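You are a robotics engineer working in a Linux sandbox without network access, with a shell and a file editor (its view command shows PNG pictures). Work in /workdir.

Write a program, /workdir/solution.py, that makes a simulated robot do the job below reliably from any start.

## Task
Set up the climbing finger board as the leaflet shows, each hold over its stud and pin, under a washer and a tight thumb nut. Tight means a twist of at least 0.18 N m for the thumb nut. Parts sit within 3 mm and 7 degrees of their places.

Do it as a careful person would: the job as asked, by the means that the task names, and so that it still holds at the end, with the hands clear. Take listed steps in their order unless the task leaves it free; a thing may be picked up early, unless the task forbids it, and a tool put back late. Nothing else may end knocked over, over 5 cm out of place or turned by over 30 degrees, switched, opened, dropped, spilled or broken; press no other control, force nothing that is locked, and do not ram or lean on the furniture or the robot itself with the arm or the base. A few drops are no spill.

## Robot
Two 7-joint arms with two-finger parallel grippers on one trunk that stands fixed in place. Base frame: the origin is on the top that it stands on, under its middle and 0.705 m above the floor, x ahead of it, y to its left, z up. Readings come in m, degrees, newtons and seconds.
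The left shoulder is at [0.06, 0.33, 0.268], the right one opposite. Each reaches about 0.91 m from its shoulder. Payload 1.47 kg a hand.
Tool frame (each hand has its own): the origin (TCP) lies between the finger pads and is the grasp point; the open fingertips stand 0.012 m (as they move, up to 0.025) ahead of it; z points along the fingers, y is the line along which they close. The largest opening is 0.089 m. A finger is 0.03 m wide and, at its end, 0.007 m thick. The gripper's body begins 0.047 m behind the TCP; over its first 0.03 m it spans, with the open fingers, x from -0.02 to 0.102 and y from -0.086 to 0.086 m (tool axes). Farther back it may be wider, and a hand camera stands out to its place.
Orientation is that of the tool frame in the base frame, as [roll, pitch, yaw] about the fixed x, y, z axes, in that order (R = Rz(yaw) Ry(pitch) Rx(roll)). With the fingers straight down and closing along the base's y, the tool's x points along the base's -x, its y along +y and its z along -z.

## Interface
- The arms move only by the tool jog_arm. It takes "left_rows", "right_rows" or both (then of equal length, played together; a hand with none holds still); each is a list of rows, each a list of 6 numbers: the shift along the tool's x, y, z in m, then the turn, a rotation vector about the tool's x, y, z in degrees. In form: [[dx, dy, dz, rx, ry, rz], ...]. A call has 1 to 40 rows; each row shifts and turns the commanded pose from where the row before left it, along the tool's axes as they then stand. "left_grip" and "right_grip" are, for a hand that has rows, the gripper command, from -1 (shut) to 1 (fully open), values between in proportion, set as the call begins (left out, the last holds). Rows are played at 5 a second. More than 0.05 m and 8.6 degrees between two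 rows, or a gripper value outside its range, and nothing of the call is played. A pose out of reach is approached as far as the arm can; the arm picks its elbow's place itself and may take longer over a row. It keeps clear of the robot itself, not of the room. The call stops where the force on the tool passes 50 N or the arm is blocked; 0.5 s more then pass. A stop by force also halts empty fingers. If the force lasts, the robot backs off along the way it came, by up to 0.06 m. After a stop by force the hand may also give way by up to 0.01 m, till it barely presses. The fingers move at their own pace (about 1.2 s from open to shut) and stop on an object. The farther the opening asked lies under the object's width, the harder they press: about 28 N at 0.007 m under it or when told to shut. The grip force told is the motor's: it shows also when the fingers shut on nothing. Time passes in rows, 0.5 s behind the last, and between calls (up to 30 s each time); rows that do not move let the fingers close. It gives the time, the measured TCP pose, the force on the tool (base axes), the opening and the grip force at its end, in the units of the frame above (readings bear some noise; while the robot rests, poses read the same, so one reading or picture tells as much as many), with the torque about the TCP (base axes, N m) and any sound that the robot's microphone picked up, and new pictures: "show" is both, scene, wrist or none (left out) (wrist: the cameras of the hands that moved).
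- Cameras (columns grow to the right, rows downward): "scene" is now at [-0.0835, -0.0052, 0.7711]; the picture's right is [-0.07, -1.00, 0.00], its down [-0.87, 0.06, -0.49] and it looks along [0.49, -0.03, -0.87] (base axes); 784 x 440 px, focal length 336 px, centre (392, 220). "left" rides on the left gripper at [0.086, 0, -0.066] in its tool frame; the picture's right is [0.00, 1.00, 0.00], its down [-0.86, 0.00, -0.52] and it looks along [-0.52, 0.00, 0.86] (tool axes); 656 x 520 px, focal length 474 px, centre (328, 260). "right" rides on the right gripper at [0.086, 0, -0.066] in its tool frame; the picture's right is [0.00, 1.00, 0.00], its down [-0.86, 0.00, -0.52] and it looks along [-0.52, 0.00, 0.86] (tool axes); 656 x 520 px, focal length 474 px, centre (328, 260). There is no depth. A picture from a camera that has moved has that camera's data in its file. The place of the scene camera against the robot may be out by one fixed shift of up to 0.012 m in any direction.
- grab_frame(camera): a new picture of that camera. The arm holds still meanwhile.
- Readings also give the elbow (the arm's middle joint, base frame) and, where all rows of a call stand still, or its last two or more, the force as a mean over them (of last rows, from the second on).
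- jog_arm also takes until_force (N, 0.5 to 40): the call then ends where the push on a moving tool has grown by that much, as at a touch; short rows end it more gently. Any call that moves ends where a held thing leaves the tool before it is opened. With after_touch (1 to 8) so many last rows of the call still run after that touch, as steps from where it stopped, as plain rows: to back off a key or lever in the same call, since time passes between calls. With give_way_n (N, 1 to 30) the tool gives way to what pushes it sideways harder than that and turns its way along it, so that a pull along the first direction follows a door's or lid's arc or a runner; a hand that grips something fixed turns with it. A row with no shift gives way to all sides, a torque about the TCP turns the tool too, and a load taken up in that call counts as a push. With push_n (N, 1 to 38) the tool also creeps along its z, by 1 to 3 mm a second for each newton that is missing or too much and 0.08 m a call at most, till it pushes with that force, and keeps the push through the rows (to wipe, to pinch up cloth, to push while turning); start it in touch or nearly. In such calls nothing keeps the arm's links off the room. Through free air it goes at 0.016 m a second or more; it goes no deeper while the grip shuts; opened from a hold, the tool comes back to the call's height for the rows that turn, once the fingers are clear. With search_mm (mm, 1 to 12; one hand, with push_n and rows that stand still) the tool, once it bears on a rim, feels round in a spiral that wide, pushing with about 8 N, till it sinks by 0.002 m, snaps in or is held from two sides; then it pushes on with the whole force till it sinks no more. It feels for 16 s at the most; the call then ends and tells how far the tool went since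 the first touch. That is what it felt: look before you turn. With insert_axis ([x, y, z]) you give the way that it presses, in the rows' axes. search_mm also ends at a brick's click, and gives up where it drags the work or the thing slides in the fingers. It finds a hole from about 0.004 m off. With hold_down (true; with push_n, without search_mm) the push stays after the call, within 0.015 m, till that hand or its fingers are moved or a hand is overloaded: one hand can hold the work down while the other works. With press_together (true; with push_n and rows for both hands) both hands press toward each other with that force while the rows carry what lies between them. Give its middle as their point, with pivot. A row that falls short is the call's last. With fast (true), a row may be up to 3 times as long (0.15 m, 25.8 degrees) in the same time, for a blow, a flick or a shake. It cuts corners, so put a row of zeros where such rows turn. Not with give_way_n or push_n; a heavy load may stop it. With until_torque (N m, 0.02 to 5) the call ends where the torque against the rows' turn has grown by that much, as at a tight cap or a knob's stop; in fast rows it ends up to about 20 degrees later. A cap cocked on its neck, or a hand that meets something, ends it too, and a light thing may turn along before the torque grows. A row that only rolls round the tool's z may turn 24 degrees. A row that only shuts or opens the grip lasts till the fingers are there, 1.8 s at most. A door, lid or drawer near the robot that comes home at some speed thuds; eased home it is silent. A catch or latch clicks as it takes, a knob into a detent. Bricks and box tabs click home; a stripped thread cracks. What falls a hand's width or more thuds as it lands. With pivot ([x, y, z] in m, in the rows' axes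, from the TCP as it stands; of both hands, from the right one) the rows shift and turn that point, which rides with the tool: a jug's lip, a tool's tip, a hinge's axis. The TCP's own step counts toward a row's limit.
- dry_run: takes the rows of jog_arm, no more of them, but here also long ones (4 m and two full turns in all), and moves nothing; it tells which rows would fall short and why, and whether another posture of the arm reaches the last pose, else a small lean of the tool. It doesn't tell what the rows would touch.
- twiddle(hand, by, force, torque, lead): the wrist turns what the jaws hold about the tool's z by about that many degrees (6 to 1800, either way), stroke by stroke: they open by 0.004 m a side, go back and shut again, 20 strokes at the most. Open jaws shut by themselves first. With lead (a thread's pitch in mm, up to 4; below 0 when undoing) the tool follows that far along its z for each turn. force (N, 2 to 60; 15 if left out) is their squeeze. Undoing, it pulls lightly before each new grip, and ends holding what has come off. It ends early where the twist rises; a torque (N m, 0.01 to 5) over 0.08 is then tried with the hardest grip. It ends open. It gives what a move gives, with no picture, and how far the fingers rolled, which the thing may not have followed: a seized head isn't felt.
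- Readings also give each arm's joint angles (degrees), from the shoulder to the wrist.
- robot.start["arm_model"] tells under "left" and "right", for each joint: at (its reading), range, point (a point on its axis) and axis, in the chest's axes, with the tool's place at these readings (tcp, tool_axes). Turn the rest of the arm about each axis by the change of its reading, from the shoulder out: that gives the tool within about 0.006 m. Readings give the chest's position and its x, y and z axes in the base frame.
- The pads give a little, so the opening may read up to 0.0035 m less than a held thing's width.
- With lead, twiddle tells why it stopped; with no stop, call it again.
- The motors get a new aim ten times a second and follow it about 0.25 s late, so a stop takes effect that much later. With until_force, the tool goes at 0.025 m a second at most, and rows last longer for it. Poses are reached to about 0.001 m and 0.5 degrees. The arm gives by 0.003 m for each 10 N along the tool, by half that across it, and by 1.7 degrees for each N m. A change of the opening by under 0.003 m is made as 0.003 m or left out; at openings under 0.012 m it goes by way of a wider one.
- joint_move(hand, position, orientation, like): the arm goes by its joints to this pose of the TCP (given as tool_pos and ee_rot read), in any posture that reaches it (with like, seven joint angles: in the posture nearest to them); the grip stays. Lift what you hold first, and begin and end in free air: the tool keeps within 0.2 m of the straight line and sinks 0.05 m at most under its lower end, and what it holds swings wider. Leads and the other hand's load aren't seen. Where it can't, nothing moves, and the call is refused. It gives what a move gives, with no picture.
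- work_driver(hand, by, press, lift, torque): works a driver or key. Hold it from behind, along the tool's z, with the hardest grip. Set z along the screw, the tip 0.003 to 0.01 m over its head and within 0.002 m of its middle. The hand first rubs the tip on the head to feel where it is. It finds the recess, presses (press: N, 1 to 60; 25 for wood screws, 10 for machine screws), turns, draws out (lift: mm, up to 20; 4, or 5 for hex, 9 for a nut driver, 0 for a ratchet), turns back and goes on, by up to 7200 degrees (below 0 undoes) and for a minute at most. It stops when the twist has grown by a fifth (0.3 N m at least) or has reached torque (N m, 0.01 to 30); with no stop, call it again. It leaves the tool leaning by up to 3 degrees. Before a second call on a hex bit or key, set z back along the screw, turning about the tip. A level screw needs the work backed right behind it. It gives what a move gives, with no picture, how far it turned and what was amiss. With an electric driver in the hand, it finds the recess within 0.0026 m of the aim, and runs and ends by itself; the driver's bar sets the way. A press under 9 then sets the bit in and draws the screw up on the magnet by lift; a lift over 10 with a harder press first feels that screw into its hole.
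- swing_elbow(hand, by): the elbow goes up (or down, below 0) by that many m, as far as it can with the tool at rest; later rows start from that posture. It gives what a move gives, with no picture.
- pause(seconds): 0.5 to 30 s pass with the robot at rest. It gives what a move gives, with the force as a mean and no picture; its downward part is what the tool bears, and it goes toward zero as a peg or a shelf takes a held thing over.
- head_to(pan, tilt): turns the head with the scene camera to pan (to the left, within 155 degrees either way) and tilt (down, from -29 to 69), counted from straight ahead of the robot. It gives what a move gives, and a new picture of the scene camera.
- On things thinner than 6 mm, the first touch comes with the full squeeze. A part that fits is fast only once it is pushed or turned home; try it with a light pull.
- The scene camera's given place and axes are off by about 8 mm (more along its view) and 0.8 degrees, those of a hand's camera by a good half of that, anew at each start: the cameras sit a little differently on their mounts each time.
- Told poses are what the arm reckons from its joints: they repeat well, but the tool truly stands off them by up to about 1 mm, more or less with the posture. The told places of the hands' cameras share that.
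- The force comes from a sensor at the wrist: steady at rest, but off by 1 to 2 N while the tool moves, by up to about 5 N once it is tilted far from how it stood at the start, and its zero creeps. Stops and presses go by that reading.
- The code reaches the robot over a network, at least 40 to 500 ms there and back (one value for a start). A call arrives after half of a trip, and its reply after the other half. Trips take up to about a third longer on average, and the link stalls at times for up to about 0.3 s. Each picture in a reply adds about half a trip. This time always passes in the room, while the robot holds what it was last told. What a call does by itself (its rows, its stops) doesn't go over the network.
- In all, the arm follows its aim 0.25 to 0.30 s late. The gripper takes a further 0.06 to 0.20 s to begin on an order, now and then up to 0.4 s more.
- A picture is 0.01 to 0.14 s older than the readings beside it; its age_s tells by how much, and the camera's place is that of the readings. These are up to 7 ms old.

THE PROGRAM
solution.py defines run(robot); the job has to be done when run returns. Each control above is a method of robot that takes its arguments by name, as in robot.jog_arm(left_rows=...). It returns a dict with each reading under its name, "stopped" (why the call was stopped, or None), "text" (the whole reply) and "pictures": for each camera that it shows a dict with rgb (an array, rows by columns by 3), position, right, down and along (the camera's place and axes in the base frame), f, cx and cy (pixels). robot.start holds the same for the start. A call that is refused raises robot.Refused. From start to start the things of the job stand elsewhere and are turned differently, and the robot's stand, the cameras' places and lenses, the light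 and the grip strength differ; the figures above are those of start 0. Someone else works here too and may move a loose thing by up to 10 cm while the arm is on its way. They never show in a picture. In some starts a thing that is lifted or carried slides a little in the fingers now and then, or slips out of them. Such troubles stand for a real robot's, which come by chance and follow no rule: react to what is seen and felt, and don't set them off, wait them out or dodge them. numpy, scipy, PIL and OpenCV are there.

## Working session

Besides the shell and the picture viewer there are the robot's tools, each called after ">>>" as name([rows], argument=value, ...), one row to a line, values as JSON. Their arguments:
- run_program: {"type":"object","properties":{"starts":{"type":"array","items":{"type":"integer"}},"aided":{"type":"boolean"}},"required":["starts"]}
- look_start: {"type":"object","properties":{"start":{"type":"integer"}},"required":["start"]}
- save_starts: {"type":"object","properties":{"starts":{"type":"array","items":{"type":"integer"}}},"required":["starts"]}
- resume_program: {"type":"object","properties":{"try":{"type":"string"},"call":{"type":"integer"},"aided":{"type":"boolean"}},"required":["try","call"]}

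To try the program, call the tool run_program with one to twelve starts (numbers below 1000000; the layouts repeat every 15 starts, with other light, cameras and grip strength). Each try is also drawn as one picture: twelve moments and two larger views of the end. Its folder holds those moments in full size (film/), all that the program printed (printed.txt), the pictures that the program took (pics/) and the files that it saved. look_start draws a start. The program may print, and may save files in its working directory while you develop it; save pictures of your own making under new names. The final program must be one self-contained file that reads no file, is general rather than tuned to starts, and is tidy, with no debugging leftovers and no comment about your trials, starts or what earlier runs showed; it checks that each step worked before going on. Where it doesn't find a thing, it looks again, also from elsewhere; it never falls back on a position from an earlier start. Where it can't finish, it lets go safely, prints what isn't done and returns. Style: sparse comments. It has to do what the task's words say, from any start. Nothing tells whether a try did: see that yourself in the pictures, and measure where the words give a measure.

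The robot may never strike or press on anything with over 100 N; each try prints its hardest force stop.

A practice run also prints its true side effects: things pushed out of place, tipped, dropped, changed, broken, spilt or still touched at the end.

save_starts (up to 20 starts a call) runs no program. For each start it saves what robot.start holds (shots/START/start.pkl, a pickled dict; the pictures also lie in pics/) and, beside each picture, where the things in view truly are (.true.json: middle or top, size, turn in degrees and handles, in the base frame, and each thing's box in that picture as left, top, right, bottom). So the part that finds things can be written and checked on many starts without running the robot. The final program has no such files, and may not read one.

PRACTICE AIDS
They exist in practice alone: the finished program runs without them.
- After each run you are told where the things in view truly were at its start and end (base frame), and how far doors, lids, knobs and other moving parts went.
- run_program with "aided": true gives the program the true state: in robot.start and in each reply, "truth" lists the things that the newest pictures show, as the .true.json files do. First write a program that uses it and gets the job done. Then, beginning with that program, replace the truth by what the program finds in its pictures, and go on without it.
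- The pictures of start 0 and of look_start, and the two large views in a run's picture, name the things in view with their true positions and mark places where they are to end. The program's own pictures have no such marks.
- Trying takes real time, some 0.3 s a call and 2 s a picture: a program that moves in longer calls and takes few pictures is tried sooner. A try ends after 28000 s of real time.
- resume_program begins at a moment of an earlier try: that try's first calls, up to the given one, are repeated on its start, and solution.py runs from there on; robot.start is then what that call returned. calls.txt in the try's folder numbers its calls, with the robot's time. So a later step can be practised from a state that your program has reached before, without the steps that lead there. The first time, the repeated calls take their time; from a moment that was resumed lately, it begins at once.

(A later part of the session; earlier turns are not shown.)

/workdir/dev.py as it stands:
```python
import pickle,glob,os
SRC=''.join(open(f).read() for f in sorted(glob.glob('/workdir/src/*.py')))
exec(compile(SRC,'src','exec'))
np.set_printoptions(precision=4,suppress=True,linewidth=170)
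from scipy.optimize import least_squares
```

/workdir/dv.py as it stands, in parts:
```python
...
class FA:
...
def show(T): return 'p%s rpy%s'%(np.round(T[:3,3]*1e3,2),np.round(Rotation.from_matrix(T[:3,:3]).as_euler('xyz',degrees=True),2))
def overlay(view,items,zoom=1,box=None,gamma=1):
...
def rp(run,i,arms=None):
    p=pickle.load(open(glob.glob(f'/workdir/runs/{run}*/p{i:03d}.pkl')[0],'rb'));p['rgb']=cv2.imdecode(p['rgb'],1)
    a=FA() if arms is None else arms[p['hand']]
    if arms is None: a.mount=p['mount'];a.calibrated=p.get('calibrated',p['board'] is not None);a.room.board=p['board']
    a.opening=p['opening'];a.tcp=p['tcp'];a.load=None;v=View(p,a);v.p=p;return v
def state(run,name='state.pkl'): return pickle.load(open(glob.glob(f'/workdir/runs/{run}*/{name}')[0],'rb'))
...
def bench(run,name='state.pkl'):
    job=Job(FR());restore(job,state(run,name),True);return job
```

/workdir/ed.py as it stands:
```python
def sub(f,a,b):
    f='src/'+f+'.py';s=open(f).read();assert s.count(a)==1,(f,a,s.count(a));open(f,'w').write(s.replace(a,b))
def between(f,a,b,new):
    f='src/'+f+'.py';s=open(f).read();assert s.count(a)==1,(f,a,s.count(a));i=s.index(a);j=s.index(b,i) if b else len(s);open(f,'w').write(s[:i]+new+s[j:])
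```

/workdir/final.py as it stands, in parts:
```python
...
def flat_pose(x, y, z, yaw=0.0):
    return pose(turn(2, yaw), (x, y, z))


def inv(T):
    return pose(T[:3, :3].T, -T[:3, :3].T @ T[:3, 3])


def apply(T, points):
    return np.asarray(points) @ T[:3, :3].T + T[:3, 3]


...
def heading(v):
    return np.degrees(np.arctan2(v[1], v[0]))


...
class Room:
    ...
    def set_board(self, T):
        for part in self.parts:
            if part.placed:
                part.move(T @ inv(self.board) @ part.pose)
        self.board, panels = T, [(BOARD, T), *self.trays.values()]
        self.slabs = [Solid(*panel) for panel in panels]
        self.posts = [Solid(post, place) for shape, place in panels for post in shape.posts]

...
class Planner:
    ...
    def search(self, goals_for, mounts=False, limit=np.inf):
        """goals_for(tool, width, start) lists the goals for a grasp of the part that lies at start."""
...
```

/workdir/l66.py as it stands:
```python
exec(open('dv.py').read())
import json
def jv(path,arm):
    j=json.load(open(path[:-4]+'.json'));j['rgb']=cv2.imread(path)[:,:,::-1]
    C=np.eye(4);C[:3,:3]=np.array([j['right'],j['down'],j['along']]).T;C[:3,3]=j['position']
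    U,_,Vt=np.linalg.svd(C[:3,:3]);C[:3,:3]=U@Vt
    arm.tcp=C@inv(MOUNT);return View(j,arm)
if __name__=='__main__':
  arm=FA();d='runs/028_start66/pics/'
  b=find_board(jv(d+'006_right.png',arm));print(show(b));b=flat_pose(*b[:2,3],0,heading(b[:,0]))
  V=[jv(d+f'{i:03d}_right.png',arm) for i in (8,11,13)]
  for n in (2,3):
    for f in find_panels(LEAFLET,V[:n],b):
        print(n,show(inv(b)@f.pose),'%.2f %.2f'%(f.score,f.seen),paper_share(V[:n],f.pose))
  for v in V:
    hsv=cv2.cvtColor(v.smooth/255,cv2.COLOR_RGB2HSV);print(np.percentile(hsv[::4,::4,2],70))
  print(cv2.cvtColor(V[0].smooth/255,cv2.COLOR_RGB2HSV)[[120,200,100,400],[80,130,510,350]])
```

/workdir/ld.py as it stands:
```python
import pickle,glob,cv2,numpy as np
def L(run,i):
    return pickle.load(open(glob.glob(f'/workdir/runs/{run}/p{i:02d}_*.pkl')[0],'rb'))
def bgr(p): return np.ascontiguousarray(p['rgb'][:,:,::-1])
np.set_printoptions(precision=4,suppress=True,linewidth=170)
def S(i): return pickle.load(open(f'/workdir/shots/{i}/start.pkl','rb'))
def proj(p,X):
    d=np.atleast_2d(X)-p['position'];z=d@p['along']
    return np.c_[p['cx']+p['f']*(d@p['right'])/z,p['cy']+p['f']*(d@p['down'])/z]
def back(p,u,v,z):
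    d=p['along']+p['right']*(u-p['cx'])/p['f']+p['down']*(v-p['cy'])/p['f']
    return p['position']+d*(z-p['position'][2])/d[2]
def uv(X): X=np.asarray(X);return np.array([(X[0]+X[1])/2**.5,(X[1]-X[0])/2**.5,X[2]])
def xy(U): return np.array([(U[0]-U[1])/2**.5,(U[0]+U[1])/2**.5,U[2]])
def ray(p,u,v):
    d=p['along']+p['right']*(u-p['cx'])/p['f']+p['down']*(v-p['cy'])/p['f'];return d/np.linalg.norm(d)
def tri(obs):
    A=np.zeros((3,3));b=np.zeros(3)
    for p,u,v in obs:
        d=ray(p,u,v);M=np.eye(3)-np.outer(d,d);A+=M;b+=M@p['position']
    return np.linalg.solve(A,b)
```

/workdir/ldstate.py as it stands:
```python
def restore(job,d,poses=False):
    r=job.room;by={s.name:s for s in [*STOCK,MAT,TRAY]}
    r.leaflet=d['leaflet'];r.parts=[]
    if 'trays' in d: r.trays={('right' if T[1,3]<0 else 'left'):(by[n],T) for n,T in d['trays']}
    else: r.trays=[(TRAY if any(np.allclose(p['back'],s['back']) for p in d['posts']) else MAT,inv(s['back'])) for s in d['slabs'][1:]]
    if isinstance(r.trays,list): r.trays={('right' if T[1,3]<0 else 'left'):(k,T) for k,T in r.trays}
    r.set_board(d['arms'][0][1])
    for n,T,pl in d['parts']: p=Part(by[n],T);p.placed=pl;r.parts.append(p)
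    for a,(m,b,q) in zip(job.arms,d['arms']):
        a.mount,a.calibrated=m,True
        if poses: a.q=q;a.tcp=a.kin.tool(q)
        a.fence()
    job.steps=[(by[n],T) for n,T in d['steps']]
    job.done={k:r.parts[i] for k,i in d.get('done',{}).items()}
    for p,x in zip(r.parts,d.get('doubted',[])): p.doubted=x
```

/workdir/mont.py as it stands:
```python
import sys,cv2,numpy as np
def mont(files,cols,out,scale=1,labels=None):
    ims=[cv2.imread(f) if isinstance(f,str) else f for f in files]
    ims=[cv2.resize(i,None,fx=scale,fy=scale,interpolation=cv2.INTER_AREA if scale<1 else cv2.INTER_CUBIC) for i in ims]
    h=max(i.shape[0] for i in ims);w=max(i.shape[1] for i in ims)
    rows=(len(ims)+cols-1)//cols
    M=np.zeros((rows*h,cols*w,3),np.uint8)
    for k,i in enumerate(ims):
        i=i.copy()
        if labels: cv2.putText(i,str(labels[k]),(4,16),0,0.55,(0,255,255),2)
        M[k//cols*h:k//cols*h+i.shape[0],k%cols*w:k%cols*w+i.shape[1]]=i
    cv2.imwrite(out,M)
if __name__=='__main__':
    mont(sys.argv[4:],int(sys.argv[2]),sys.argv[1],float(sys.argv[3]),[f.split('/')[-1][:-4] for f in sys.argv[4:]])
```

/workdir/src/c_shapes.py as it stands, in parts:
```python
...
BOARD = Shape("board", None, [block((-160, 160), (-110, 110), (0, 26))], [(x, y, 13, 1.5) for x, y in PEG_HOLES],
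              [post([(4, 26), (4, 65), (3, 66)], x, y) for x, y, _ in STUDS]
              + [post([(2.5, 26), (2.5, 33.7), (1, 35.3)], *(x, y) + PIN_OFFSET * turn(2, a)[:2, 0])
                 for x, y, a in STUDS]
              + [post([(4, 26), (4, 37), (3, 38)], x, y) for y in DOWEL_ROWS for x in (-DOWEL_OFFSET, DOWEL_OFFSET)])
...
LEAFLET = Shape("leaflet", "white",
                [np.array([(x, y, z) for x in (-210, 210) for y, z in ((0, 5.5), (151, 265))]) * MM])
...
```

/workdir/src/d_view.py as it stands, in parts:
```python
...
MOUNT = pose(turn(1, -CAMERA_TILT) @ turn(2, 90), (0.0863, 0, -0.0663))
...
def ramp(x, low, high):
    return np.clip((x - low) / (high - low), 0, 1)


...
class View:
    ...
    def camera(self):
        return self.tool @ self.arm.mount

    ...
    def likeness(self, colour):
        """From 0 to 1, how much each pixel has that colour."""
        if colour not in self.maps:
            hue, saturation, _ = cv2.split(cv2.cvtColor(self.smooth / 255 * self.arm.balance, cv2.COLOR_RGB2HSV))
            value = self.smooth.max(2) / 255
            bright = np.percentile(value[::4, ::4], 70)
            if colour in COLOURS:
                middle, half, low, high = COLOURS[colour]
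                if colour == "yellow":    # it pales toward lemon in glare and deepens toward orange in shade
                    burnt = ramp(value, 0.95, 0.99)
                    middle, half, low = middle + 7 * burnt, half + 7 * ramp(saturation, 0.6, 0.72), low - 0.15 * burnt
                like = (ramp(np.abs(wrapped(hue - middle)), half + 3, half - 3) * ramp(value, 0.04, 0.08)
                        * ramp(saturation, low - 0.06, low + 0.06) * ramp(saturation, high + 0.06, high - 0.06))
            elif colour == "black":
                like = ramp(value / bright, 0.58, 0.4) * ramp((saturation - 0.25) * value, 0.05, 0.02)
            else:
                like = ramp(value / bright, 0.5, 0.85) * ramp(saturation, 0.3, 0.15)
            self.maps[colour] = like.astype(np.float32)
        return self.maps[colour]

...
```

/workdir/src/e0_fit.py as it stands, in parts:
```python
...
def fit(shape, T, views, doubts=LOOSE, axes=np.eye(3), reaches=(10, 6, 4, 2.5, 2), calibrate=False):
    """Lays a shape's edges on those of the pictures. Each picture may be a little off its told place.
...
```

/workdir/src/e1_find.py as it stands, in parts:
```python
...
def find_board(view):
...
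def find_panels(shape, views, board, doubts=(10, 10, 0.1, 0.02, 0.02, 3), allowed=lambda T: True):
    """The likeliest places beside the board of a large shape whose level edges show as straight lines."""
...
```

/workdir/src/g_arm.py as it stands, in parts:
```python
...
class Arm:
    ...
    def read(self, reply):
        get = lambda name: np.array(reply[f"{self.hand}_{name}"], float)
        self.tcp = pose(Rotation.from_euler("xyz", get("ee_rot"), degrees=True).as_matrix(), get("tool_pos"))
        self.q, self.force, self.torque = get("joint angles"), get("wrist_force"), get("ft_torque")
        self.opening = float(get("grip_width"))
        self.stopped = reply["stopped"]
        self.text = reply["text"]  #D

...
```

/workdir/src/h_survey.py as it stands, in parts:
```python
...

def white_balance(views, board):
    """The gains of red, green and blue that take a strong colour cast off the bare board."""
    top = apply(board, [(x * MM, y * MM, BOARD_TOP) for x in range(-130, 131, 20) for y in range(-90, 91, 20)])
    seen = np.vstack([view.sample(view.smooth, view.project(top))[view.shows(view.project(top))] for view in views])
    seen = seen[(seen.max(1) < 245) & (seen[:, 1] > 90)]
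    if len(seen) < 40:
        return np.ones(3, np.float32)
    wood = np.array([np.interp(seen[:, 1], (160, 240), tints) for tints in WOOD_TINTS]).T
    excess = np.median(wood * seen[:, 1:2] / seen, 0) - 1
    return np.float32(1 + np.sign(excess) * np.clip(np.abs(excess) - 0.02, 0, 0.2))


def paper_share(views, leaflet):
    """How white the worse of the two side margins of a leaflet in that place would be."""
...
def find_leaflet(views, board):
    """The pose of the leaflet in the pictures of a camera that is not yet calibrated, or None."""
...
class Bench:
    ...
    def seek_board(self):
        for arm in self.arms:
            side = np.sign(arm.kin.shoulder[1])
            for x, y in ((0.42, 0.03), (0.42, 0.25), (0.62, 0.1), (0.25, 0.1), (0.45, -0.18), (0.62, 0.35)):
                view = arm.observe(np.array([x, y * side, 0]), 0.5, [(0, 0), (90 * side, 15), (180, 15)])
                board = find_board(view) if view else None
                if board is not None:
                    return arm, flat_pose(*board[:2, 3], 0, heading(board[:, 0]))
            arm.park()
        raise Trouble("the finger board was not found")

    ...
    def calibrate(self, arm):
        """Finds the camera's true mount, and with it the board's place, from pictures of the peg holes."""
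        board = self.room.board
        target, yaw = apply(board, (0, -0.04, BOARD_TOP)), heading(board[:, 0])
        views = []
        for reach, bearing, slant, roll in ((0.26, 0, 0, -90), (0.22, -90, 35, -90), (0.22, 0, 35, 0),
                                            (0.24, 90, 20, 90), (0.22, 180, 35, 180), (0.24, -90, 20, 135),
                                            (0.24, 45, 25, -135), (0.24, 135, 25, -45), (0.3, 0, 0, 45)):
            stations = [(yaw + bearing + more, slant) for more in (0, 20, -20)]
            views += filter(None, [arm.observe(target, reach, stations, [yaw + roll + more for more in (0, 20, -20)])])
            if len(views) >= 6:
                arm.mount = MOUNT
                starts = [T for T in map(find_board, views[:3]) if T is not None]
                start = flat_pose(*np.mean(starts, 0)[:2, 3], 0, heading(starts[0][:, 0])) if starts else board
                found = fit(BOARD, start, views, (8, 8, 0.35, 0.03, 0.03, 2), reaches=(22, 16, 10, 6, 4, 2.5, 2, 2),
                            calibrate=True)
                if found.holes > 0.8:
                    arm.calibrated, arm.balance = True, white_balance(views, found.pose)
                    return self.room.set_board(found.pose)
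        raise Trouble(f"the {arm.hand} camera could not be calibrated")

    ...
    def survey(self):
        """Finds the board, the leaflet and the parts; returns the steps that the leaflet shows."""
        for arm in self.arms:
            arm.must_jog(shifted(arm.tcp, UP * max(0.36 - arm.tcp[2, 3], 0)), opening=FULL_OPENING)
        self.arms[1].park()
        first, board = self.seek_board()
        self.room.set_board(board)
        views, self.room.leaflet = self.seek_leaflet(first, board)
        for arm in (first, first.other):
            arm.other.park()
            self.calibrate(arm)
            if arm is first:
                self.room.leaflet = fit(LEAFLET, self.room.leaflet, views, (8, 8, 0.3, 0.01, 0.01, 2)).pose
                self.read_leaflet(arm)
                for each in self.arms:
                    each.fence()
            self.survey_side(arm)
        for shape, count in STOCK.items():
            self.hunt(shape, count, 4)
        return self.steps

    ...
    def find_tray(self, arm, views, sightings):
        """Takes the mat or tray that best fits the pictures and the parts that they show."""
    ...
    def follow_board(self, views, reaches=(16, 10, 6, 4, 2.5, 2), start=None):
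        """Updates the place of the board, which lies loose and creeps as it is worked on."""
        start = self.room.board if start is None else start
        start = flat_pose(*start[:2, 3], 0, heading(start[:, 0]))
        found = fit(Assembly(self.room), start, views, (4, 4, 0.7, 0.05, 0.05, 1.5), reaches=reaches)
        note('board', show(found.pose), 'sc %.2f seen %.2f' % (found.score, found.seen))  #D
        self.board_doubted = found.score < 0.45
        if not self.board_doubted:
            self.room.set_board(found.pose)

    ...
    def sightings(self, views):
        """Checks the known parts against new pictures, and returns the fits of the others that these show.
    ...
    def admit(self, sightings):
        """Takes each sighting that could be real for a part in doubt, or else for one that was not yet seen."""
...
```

```bash
cd /workdir; cat > ed1.py <<'E'
from ed import *
sub('d_view','''ramp(value / bright, 0.5, 0.85)''','''ramp(value / bright * (1.2 if colour == "white" else 1), 0.6, 1.0)''')
sub('d_view','''                like = ramp(value / bright * (1.2 if colour == "white" else 1), 0.6, 1.0) * ramp(saturation, 0.3, 0.15)''',
'''                dim, full = (0.5, 0.85) if colour == "white" else (0.6, 1.0)
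                like = ramp(value / bright, dim, full) * ramp(saturation, 0.3, 0.15)''')
sub('a_geom','''def inv(T):''','''def levelled(T):
    """The pose on the table's top that has the place and heading of T."""
    return flat_pose(*T[:2, 3], 0, heading(T[:, 0]))


def inv(T):''')
sub('h_survey','''return arm, flat_pose(*board[:2, 3], 0, heading(board[:, 0]))''','''return arm, levelled(board)''')
sub('h_survey','''        start = self.room.board if start is None else start
        start = flat_pose(*start[:2, 3], 0, heading(start[:, 0]))
''','''        start = levelled(self.room.board if start is None else start)
''')
sub('h_survey','''                self.room.leaflet = fit(LEAFLET, self.room.leaflet, views, (8, 8, 0.3, 0.01, 0.01, 2)).pose
''','''                self.room.leaflet = fit(LEAFLET, self.room.leaflet, views, (8, 8, 0.3, 0.01, 0.01, 2),
                                        reaches=(16, 10, 6, 4, 2.5, 2)).pose
''')
E
python ed1.py
cat > lt.py <<'E'
exec(open('l66.py').read().split("if __name__")[0])
from multiprocessing import Pool
import os
def one(d):
    fs=sorted(f for f in glob.glob(d+'/pics/*.png') if '000_' not in f and 'scene' not in f)
    arm=FA();b=None;k=0
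    while b is None and k<5: v0=jv(fs[k],arm);b=find_board(v0);k+=1
    b=levelled(b)
    V=[jv(f,arm) for f in fs[k:k+2]];out='%s k%d'%(d[5:],k)
    T=find_leaflet(V,b)
    F=find_panels(LEAFLET,V,b,(10,10,4,.7,.7,3),lambda T: apply(inv(T), V[0].eye)[1] < 0)
    F=[(f,paper_share(V,f.pose),(inv(b)@f.pose)) for f in F]
    ok=[x for x in F if abs(x[2][0,3])<.025 and abs(x[2][1,3]-.155)<.02 and abs(heading(x[2][:,0]))<5]
    bad=[x for x in F if not any(x is y for y in ok) and x[1]>.3]
    g=max(ok,key=lambda x:x[0].score,default=None)
    out+=' bal %s | '%arm.balance.round(2)+('%.2f %.2f %3.0f %3.0f'%(g[0].score,g[1],*(g[2][:2,3]*1e3)) if g else '      none       ')+(' BAD %.2f'%max(x[0].score for x in bad) if bad else '')
    if T is None: return out+' NONE'
    if os.path.exists(d+'/p020.pkl'):
        p=[rp(d[5:],i).p for i in range(8,14)];p=[x for x in p if x.get('calibrated') and x['hand']=='right'][0]
        arm.mount=p['mount'];arm.room.board=p['board'];arm.calibrated=True
        for v in V: v.covered=None
        f=fit(LEAFLET,T,V,(8,8,.3,.01,.01,2),reaches=(16,10,6,4,2.5,2));R=inv(p['board'])@f.pose
        old=inv(p['board'])@state(d[5:],'state0.pkl')['leaflet'] if os.path.exists(d+'/state0.pkl') else R*np.nan
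        out+=' | final %.2f %.1f %.1f %.1f | old %.1f %.1f'%(f.score,*(R[:2,3]*1e3),heading(R[:,0]),*(old[:2,3]*1e3))
    return out
ds={}
for d in sorted(glob.glob('runs/0*_start*')):
    if int(d[5:8])>=14 and len(glob.glob(d+'/pics/*.png'))>25: ds[d.split('start')[1]]=d
with Pool(2) as p:
    for r in p.map(one,sorted(ds.values(),key=lambda d:int(d.split('start')[1]))): print(r)
E
time python lt.py
```

```text
024_start31 k1 bal [1. 1. 1.] | 1.00 0.89  -3 154 | final 1.00 -0.8 153.6 0.0 | old -0.7 152.7
024_start33 k1 bal [1. 1. 1.] | 0.98 0.88   1 156 | final 0.98 -0.4 153.2 0.1 | old -0.2 152.9
024_start36 k1 bal [1. 1. 1.] | 0.98 0.88   6 152 BAD 0.22 | final 0.98 -1.2 153.8 -0.0 | old -1.9 153.5
024_start38 k1 bal [1.   1.   1.01] | 1.00 0.88   1 154 | final 0.98 -4.6 152.6 0.0 | old -2.3 149.6
026_start39 k1 bal [1. 1. 1.] | 1.00 0.88   2 156 | final 0.99 -3.4 153.4 -0.1 | old -3.2 152.1
022_start40 k1 bal [1.   1.   1.01] | 0.96 0.88  -3 155 BAD 0.29 | final 0.99 -0.5 153.1 0.0 | old 0.2 152.2
024_start41 k1 bal [1. 1. 1.] | 0.98 0.88  -5 150 | final 0.98 -0.3 151.9 -0.1 | old 0.7 153.6
027_start42 k1 bal [1. 1. 1.] | 0.97 0.88   3 160 | final 0.95 -1.3 154.9 0.0 | old -1.9 153.7
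027_start43 k1 bal [1. 1. 1.] | 1.00 0.89  -4 160 | final 1.00 -2.0 153.0 -0.1 | old -2.2 152.2
027_start44 k1 bal [1. 1. 1.] | 1.00 0.89  -0 154 | final 1.00 -1.6 153.0 0.1 | old -1.1 152.4
022_start45 k1 bal [1.   1.   1.01] | 0.98 0.90  -6 151 BAD 0.14 | final 0.98 -1.0 153.4 0.0 | old -1.3 153.2
026_start46 k1 bal [0.97 1.   1.02] | 1.00 0.89   1 160 BAD 0.22 | final 0.99 -2.3 153.0 -0.0 | old -2.0 154.3
022_start47 k1 bal [1. 1. 1.] | 0.98 0.89  -0 152 | final 0.98 -0.7 153.6 0.2 | old -1.2 153.0
027_start48 k1 bal [1. 1. 1.] | 0.92 0.88  -1 156 | final 0.99 -0.6 153.5 0.1 | old 1.6 152.3
022_start49 k1 bal [1. 1. 1.] | 0.94 0.89   1 150 | final 0.94 0.7 153.5 -0.1 | old 0.8 153.0
022_start50 k1 bal [0.95 1.   1.01] | 0.88 0.89  -3 157 BAD 0.22 | final 0.99 -0.1 153.1 0.0 | old -0.2 153.1
027_start51 k1 bal [0.98 1.   1.  ] | 1.00 0.89   1 151 | final 1.00 0.1 152.6 -0.1 | old -0.5 152.5
022_start52 k1 bal [1. 1. 1.] | 0.99 0.89   2 154 | final 1.00 -0.4 153.6 0.0 | old -0.8 153.0
027_start53 k1 bal [1. 1. 1.] | 0.98 0.89   2 149 | final 0.97 -0.4 153.7 -0.0 | old -1.2 153.1
027_start54 k1 bal [1. 1. 1.] | 0.99 0.88   2 158 | final 0.98 -1.1 153.4 0.1 | old -0.4 153.0
027_start55 k1 bal [1. 1. 1.] | 0.99 0.88  -3 155 | final 0.99 -1.7 153.0 -0.1 | old -1.2 152.8
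027_start56 k1 bal [1.   1.   0.97] | 0.92 0.88   5 149 | final 0.96 -0.1 153.5 0.1 | old 0.4 152.4
028_start57 k1 bal [1.   1.   0.99] | 0.97 0.89  -0 151
028_start58 k1 bal [1. 1. 1.] | 1.00 0.89   4 153
028_start59 k1 bal [1.   1.   0.99] | 0.91 0.89  -1 145
027_start60 k1 bal [1.   1.   1.01] | 0.99 0.89   0 154 BAD 0.30 | final 0.94 -2.7 154.9 0.1 | old -2.2 153.7
027_start61 k1 bal [1. 1. 1.] | 0.89 0.88   5 154 | final 1.00 -0.6 153.3 -0.0 | old -0.5 151.8
024_start62 k1 bal [1. 1. 1.] | 0.98 0.89   4 158 | final 0.99 -1.0 153.6 0.0 | old -1.6 152.4
028_start63 k1 bal [0.97 1.   1.05] | 0.98 0.88  -0 152
024_start64 k1 bal [1. 1. 1.] | 0.98 0.89   1 150 | final 0.98 -0.5 152.5 0.0 | old 0.2 151.7
024_start65 k1 bal [1. 1. 1.] | 0.95 0.89  -0 153 | final 0.96 -1.7 154.2 0.0 | old -1.6 154.2
028_start66 k1 bal [0.94 1.   1.06] | 0.98 0.85   4 154
027_start67 k1 bal [1. 1. 1.] | 0.99 0.89  -2 158 | final 0.98 -0.4 153.1 0.1 | old -0.4 152.4
028_start68 k1 bal [1. 1. 1.] | 1.00 0.88   5 153 BAD 0.24
028_start69 k1 bal [0.98 1.   1.  ] | 0.88 0.87   5 157
028_start70 k1 bal [1.05 1.   0.98] | 1.00 0.89  -2 156
028_start71 k1 bal [1. 1. 1.] | 0.95 0.89   3 147
028_start75 k1 bal [1. 1. 1.] | 0.59 0.89  -6 152 BAD 0.15
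028_start76 k1 bal [1. 1. 1.] | 0.56 0.87  13 153
026_start77 k1 bal [1. 1. 1.] | 0.98 0.89   0 157 | final 0.98 0.4 150.8 -0.1 | old 0.5 150.5
026_start79 k1 bal [0.96 1.   1.08] | 0.99 0.88  10 155 BAD 0.31 | final 0.98 -0.9 154.0 -0.0 | old 8.8 156.9
026_start80 k1 bal [1. 1. 1.] | 0.99 0.89   2 156 | final 0.98 -2.8 153.7 0.1 | old -4.2 153.2
028_start82 k1 bal [1. 1. 1.] | 0.98 0.88  -7 159
026_start95 k1 bal [1.   1.   0.98] | 0.95 0.89  -4 152 | final 0.97 0.5 153.2 0.0 | old -0.8 153.1
real	0m26.882s
user	0m48.018s
sys	0m0.686s
```

```bash
cd /workdir; cat > lv.py <<'E'
exec(open('l66.py').read().split("if __name__")[0])
ims=[];lab=[]
for d in sys.argv[1:]:
    d='runs/'+d
    fs=sorted(f for f in glob.glob(d+'/pics/*.png') if '000_' not in f and 'scene' not in f)
    arm=FA();b=None;k=0
    while b is None and k<5: v0=jv(fs[k],arm);b=find_board(v0);k+=1
    b=levelled(b)
    V=[jv(f,arm) for f in fs[k:k+2]]
    F=find_panels(LEAFLET,V,b,(10,10,4,.7,.7,3),lambda T: apply(inv(T), V[0].eye)[1] < 0)
    for f in F: print(show(inv(b)@f.pose),f.score,paper_share(V,f.pose))
    f=max(F,key=lambda f:f.score)
    for r in ((16,10,6,3,2),(24,16,10,6,3,2)):
        g=fit(LEAFLET,f.pose,V,(10,10,4,.7,.7,3),reaches=r);print('again',show(inv(b)@g.pose),g.score)
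    ims+=[overlay(v,[(LEAFLET,f.pose)]) for v in V]+[cv2.cvtColor((V[0].likeness('white')*255).astype(np.uint8),cv2.COLOR_GRAY2BGR)];lab+=[d[5:]]*3
mont(ims,3,'v/a.png',1,lab)
E
python lv.py 028_start76 028_start75
```

```text
p[ 12.71 152.98   5.1 ] rpy[ 0.17 -0.28 -0.07] 0.5558720746724505 0.8655416383975889
p[-133.02  152.32    5.3 ] rpy[-1.47 -0.39 -0.11] 0.5107159593692499 0.06822021400593982
p[-13.47 150.85   7.78] rpy[-1.87 -0.48 -0.17] 0.3977527443932949 0.21477025071015723
p[-57.33 151.5    6.68] rpy[-1.68 -0.52 -0.18] 0.4133878507213348 0.0
p[ 25.62 139.52   3.1 ] rpy[  0.43  -0.75 -11.19] 0.1811408662373206 0.18304899248939294
p[153.51 147.25   9.95] rpy[-1.67 -1.22 -1.75] 0.4637500881273339 0.0
again p[ 10.43 151.74   6.83] rpy[ 0.35 -0.46 -0.16] 0.592079853489464
again p[ 10.43 151.75   6.82] rpy[ 0.35 -0.46 -0.16] 0.5950148298430372
p[ -6.35 151.64  -8.86] rpy[-0.36  0.68  0.12] 0.5907310260857002 0.8877806731571372
p[-46.36 151.5   -3.03] rpy[-0.07 -0.39 -0.17] 0.44734260590978725 0.0
p[-36.65 151.48  -5.4 ] rpy[ 1.42 -0.19 -0.12] 0.5457326893932238 0.0
p[ -6.71 152.39 -10.18] rpy[-0.06  0.22 -0.07] 0.5472626329563949 0.8853171926278335
p[106.63 149.53  -7.68] rpy[ 0.77 -1.29 -1.76] 0.29622735546825074 0.0
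p[-98.92 348.32  -0.83] rpy[-0.12 -0.05 98.32] 0.1478062114849509 0.4299454781938485
again p[ -6.48 152.45 -10.35] rpy[-0.1   0.24 -0.03] 0.6041373980735272
again p[ -6.43 152.45 -10.37] rpy[-0.11  0.24 -0.03] 0.6119281544570869
```

View /workdir/v/a.png

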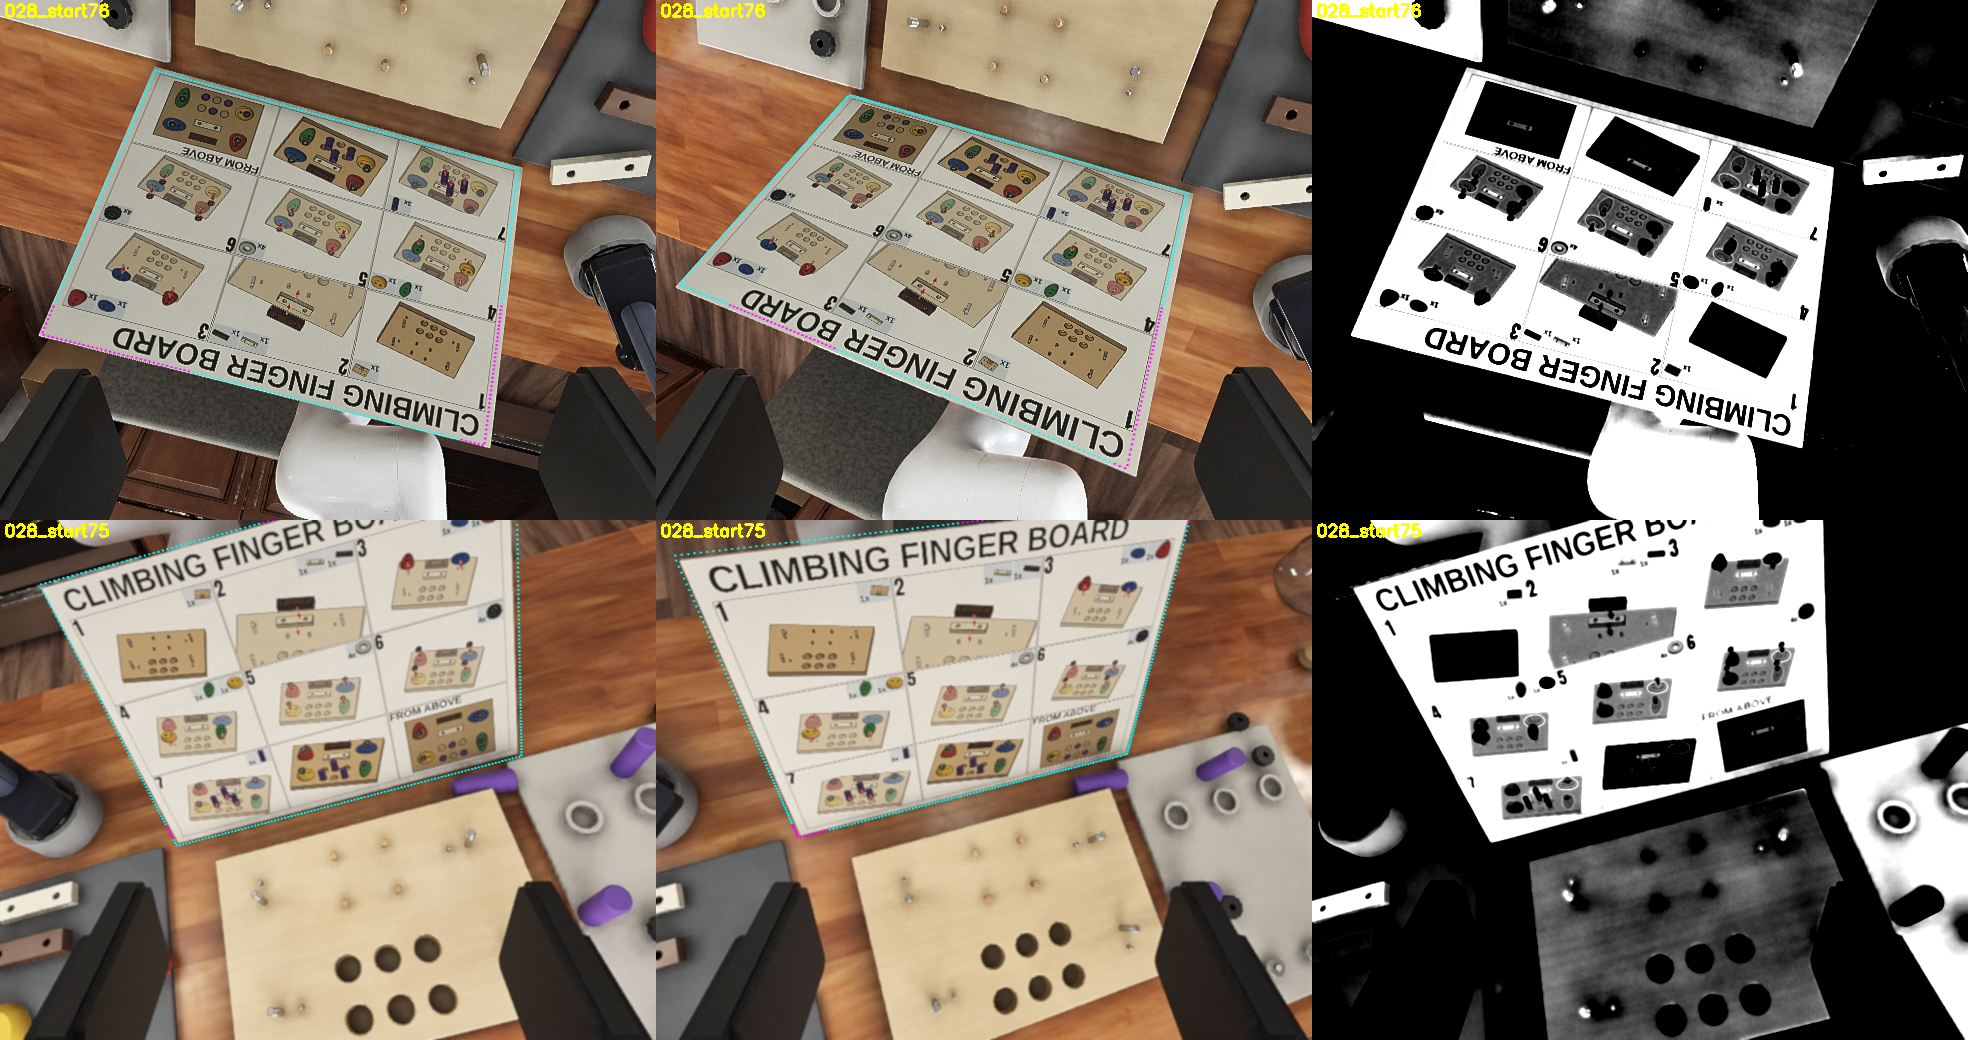

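```bash
cd /workdir; cat > ed1.py <<'E'
from ed import *
sub('h_survey','''                    return arm, levelled(board)''','''                    return arm, fit_mount(levelled(board), [view]).pose''')
sub('h_survey','''def white_balance(''','''def fit_mount(board, views):
    """Fits the board, lying flat on the table, together with the mount of the camera."""
    views[0].arm.mount = MOUNT
    return fit(BOARD, board, views, (8, 8, 0.35, 0.03, 0.03, 2), reaches=(22, 16, 10, 6, 4, 2.5, 2, 2), calibrate=True)


def white_balance(''')
sub('h_survey','''                found = fit(BOARD, start, views, (8, 8, 0.35, 0.03, 0.03, 2), reaches=(22, 16, 10, 6, 4, 2.5, 2, 2),
                            calibrate=True)
''','''                found = fit_mount(start, views)
''')
E
python ed1.py
sed -i 's/    b=levelled(b)/    f0=fit_mount(levelled(b),[v0]);b=f0.pose;mm=((inv(MOUNT)@arm.mount)[:3,3]*1e3).round()/; s/ k%d.%(d\[5:\],k)/ %.2f %s'"'"'%(d[5:],f0.holes,mm)/' lt.py
sed -i "s/out+=' | final/out+=' %s'%((inv(MOUNT)@arm.mount)[:3,3]*1e3).round()+' | final/" lt.py; python lt.py
```

```text
024_start31 0.99 [-0. -0.  0.] bal [1. 1. 1.] | 1.00 0.89  -3 153 [-2. -0.  1.] | final 1.00 -0.8 153.6 0.0 | old -0.7 152.7
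024_start33 0.99 [-1. -0.  1.] bal [1. 1. 1.] | 0.98 0.88   0 154 [-1.  2.  0.] | final 0.98 -0.4 153.2 0.1 | old -0.2 152.9
024_start36 0.99 [-1. -1.  3.] bal [1. 1. 1.] | 0.98 0.89   4 154 [-1.  3.  4.] | final 0.98 -1.2 153.8 -0.0 | old -1.9 153.5
024_start38 0.99 [ 1.  0. -1.] bal [1.   1.   1.01] | 1.00 0.88   1 154 [ 3. -0. -1.] | final 0.98 -4.6 152.6 0.0 | old -2.3 149.6
026_start39 1.00 [ 0. -1. -3.] bal [1. 1. 1.] | 1.00 0.88   2 153 [-1.  3. -3.] | final 0.99 -3.3 153.4 -0.1 | old -3.2 152.1
022_start40 0.99 [-2. -1.  6.] bal [1.   1.   1.01] | 0.99 0.89  -4 157 BAD 0.31 [-1.  1.  8.] | final 0.99 -0.5 153.1 0.0 | old 0.2 152.2
024_start41 0.98 [-1. -1.  5.] bal [1. 1. 1.] | 0.98 0.89  -1 151 [-3. -1.  4.] | final 0.98 -0.3 151.9 -0.1 | old 0.7 153.6
027_start42 1.00 [ 2. -1. -6.] bal [1. 1. 1.] | 0.97 0.89   0 157 [ 5. -2. -5.] | final 0.95 -1.3 154.9 0.0 | old -1.9 153.7
027_start43 1.00 [ 0.  0. -4.] bal [1. 1. 1.] | 1.00 0.89  -3 157 [ 5. -3. -4.] | final 1.00 -1.9 153.0 -0.1 | old -2.2 152.2
027_start44 1.00 [-1. -1.  4.] bal [1. 1. 1.] | 1.00 0.89  -2 155 [ 1. -2.  5.] | final 1.00 -1.6 153.0 0.1 | old -1.1 152.4
022_start45 1.00 [-0. -1.  2.] bal [1.   1.   1.01] | 0.98 0.90  -8 152 [-1. -8.  1.] | final 0.98 -1.0 153.4 0.0 | old -1.3 153.2
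026_start46 1.00 [ 1.  0. -3.] bal [0.97 1.   1.02] | 1.00 0.89   1 159 [ 6.  1. -1.] | final 0.99 -2.3 153.0 -0.0 | old -2.0 154.3
022_start47 1.00 [ 0.  0. -2.] bal [1. 1. 1.] | 0.98 0.89  -0 151 BAD 0.17 [-3. -0. -4.] | final 0.98 -0.7 153.6 0.2 | old -1.2 153.0
027_start48 1.00 [-2. -1.  5.] bal [1. 1. 1.] | 0.99 0.89  -2 156 [-1. -2.  6.] | final 0.99 -0.6 153.5 0.1 | old 1.6 152.3
022_start49 0.99 [-0. -0.  3.] bal [1. 1. 1.] | 0.97 0.89  -0 152 [-3.  1.  2.] | final 0.94 0.7 153.5 -0.1 | old 0.8 153.0
022_start50 1.00 [  1.   1. -11.] bal [0.95 1.   1.01] | 0.98 0.89   0 150 [ -2.   2. -11.] | final 0.99 -0.1 153.1 0.0 | old -0.2 153.1
027_start51 1.00 [-0. -0.  1.] bal [0.98 1.   1.  ] | 1.00 0.89   1 150 [-4.  2. -0.] | final 1.00 0.1 152.6 -0.1 | old -0.5 152.5
022_start52 0.99 [ 0. -0. -1.] bal [1. 1. 1.] | 0.99 0.89   2 153 [ 2.  2. -1.] | final 1.00 -0.4 153.7 0.0 | old -0.8 153.0
027_start53 1.00 [-1. -1.  4.] bal [1. 1. 1.] | 0.98 0.89  -0 151 [-6. -1.  3.] | final 0.97 -0.4 153.6 -0.0 | old -1.2 153.1
027_start54 0.99 [ 0. -0. -0.] bal [1. 1. 1.] | 0.99 0.88   1 159 [5. 4. 1.] | final 0.98 -1.1 153.4 0.1 | old -0.4 153.0
027_start55 1.00 [ 0. -1.  2.] bal [1. 1. 1.] | 0.99 0.89  -5 158 [ 6. -4.  3.] | final 0.99 -1.7 153.0 -0.1 | old -1.2 152.8
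027_start56 0.99 [-1. -2.  6.] bal [1.   1.   0.97] | 0.97 0.89   2 151 BAD 0.13 [-4. -3.  6.] | final 0.96 -0.1 153.5 0.1 | old 0.4 152.4
028_start57 1.00 [0. 0. 2.] bal [1.   1.   0.99] | 0.99 0.89  -0 154
028_start58 1.00 [ 1. -1.  3.] bal [1. 1. 1.] | 1.00 0.89   1 157
028_start59 1.00 [ 0. -0.  5.] bal [1.   1.   0.99] | 0.98 0.89  -3 150
027_start60 0.99 [ 1.  0. -1.] bal [1.   1.   1.01] | 0.99 0.89   0 155 BAD 0.30 [ 3. -2. -2.] | final 0.94 -2.7 154.9 0.1 | old -2.2 153.7
027_start61 1.00 [-1. -1.  5.] bal [1. 1. 1.] | 1.00 0.89   3 156 [-0.  3.  6.] | final 1.00 -0.6 153.3 -0.0 | old -0.5 151.8
024_start62 1.00 [-1. -0.  2.] bal [1. 1. 1.] | 0.99 0.89   3 158 [2. 2. 3.] | final 0.99 -1.0 153.6 0.0 | old -1.6 152.4
028_start63 0.99 [ 1.  1. -4.] bal [0.98 1.   1.04] | 0.95 0.88   2 151
024_start64 0.99 [-0.  1. -2.] bal [1. 1. 1.] | 0.98 0.89   4 148 [-3.  1. -3.] | final 0.98 -0.5 152.5 0.0 | old 0.2 151.7
024_start65 1.00 [ 2.  1. -8.] bal [1. 1. 1.] | 0.98 0.89   2 152 BAD 0.19 [ 3.  4. -8.] | final 0.96 -1.8 154.2 0.0 | old -1.6 154.2
028_start66 1.00 [ 1.  0. -4.] bal [0.94 1.   1.06] | 0.98 0.87   4 154
027_start67 1.00 [-1.  0.  0.] bal [1. 1. 1.] | 0.99 0.89  -1 156 [ 1. -1.  1.] | final 0.98 -0.4 153.1 0.1 | old -0.4 152.4
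028_start68 1.00 [ 0. -1.  3.] bal [1. 1. 1.] | 1.00 0.89   3 155 BAD 0.19
028_start69 1.00 [-1. -1.  5.] bal [0.98 1.   1.  ] | 1.00 0.88   3 156
028_start70 0.99 [-1. -0.  2.] bal [1.05 1.   0.98] | 1.00 0.89  -3 156
028_start71 0.99 [ 2. -0. -1.] bal [1. 1. 1.] | 0.98 0.90   1 150
028_start75 1.00 [  2.   1. -12.] bal [1. 1. 1.] | 0.97 0.89  -3 147
028_start76 1.00 [-3. -3. 11.] bal [1. 1. 1.] | 0.98 0.88  14 153
026_start77 1.00 [-0. -0. -0.] bal [1. 1. 1.] | 0.98 0.89  -0 156 [ 2. -1.  1.] | final 0.98 0.4 150.8 -0.1 | old 0.5 150.5
026_start79 0.99 [ 1. -1. -0.] bal [0.96 1.   1.08] | 0.99 0.88   6 154 BAD 0.30 [ 1.  1. -0.] | final 0.98 -0.9 154.0 -0.0 | old 8.8 156.9
026_start80 1.00 [ 1.  0. -3.] bal [1. 1. 1.] | 1.00 0.89   3 156 [ 4.  4. -3.] | final 0.98 -2.9 153.7 0.1 | old -4.2 153.2
028_start82 0.99 [ 1.  1. -2.] bal [1. 1. 1.] | 0.98 0.87  -8 159
026_start95 1.00 [ 1.  0. -6.] bal [1.   1.   0.99] | 0.98 0.89  -3 148 [-5. -3. -9.] | final 0.97 0.5 153.2 0.0 | old -0.8 153.1
```

```bash
cd /workdir; cat > w3.py <<'E'
exec(open('dv.py').read())
import re,os
from multiprocessing import Pool
cv2.setNumThreads(1)
PERT={'none':((1,1,1),0),'warm':((1.08,1,.88),0),'cool':((.87,1,1.12),0),'green':((.92,1,.92),0),'mag':((1.06,.96,1.08),0),'blur':((1,1,1),1.2),'dim':((.7,.7,.7),0),'bright':((1.2,1.2,1.2),0)}
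def one(a):
    run,pert,bal=a
    d='runs/'+run
    job=bench(run,'state0.pkl');room=job.room;ref=room.parts;room.parts=[];room.trays={};room.set_board(room.board)
    first=[l for l in open(d+'/log.txt') if 'STEP 0' in l or 'look_around' in l][0]
    n=int(re.search(r'p(\d+) t',first).group(1))-3*('look_around' in first)
    V=[rp(run,i) for i in range(n)];g,s=PERT[pert]
    for v in V:
        im=np.clip(v.rgb*np.float32(g),0,255)
        if s: im=cv2.GaussianBlur(im,(0,0),s)
        v.rgb=im.astype(np.uint8);v.smooth=cv2.GaussianBlur(v.rgb.astype(np.float32),(0,0),.7)
    for arm in job.arms:
        H=[v for v in V if v.p['hand']==arm.hand];W=H[-6:]
        if bal:
            C=H[-13:-7] if arm.hand=='right' else H[:6]
            for v in C: v.arm.mount=W[0].arm.mount
            b=white_balance(C,room.board)
            for v in W: v.arm.balance=b
        s=job.sightings(W);job.find_tray(arm,W,s);job.admit(s)
    miss=[p.shape.name for p in ref if not any(q.shape is p.shape and np.linalg.norm(q.middle-p.middle)<.006 for q in room.parts)]
    false=[p.shape.name for p in room.parts if not any(q.shape is p.shape and np.linalg.norm(q.middle-p.middle)<.012 for q in ref)]
    return a,miss,false
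runs=sys.argv[1].split(',');perts=sys.argv[2].split(',');bals=[int(x) for x in sys.argv[3].split(',')]
with Pool(2) as p:
    for a,miss,false in p.imap(one,[(r,q,b) for r in runs for q in perts for b in bals]):
        if miss or false: print(*a,'MISS',miss,'FALSE',false,flush=True)
print('done')
E
export OMP_NUM_THREADS=1 OPENBLAS_NUM_THREADS=1; time python w3.py 027_start42,027_start48,027_start54,026_start79,026_start77,027_start60 none,warm,cool,green,mag 0,1
```

```text
026_start79 warm 0 MISS ['dark rung'] FALSE []
Still running in the background as job /tmp/bash_jobs.1000/7993b950a950 (pid 5746).
```

```bash
cd /workdir; J=/tmp/bash_jobs.1000/7993b950a950; cat $J/stdout $J/stderr; cat $J/rc 2>/dev/null; ps aux | grep w3.py | head
```

```text
026_start79 warm 0 MISS ['dark rung'] FALSE []
agent     5774  0.0  0.0   4320  2640 ?        S    10:46   0:00 grep w3.py
```

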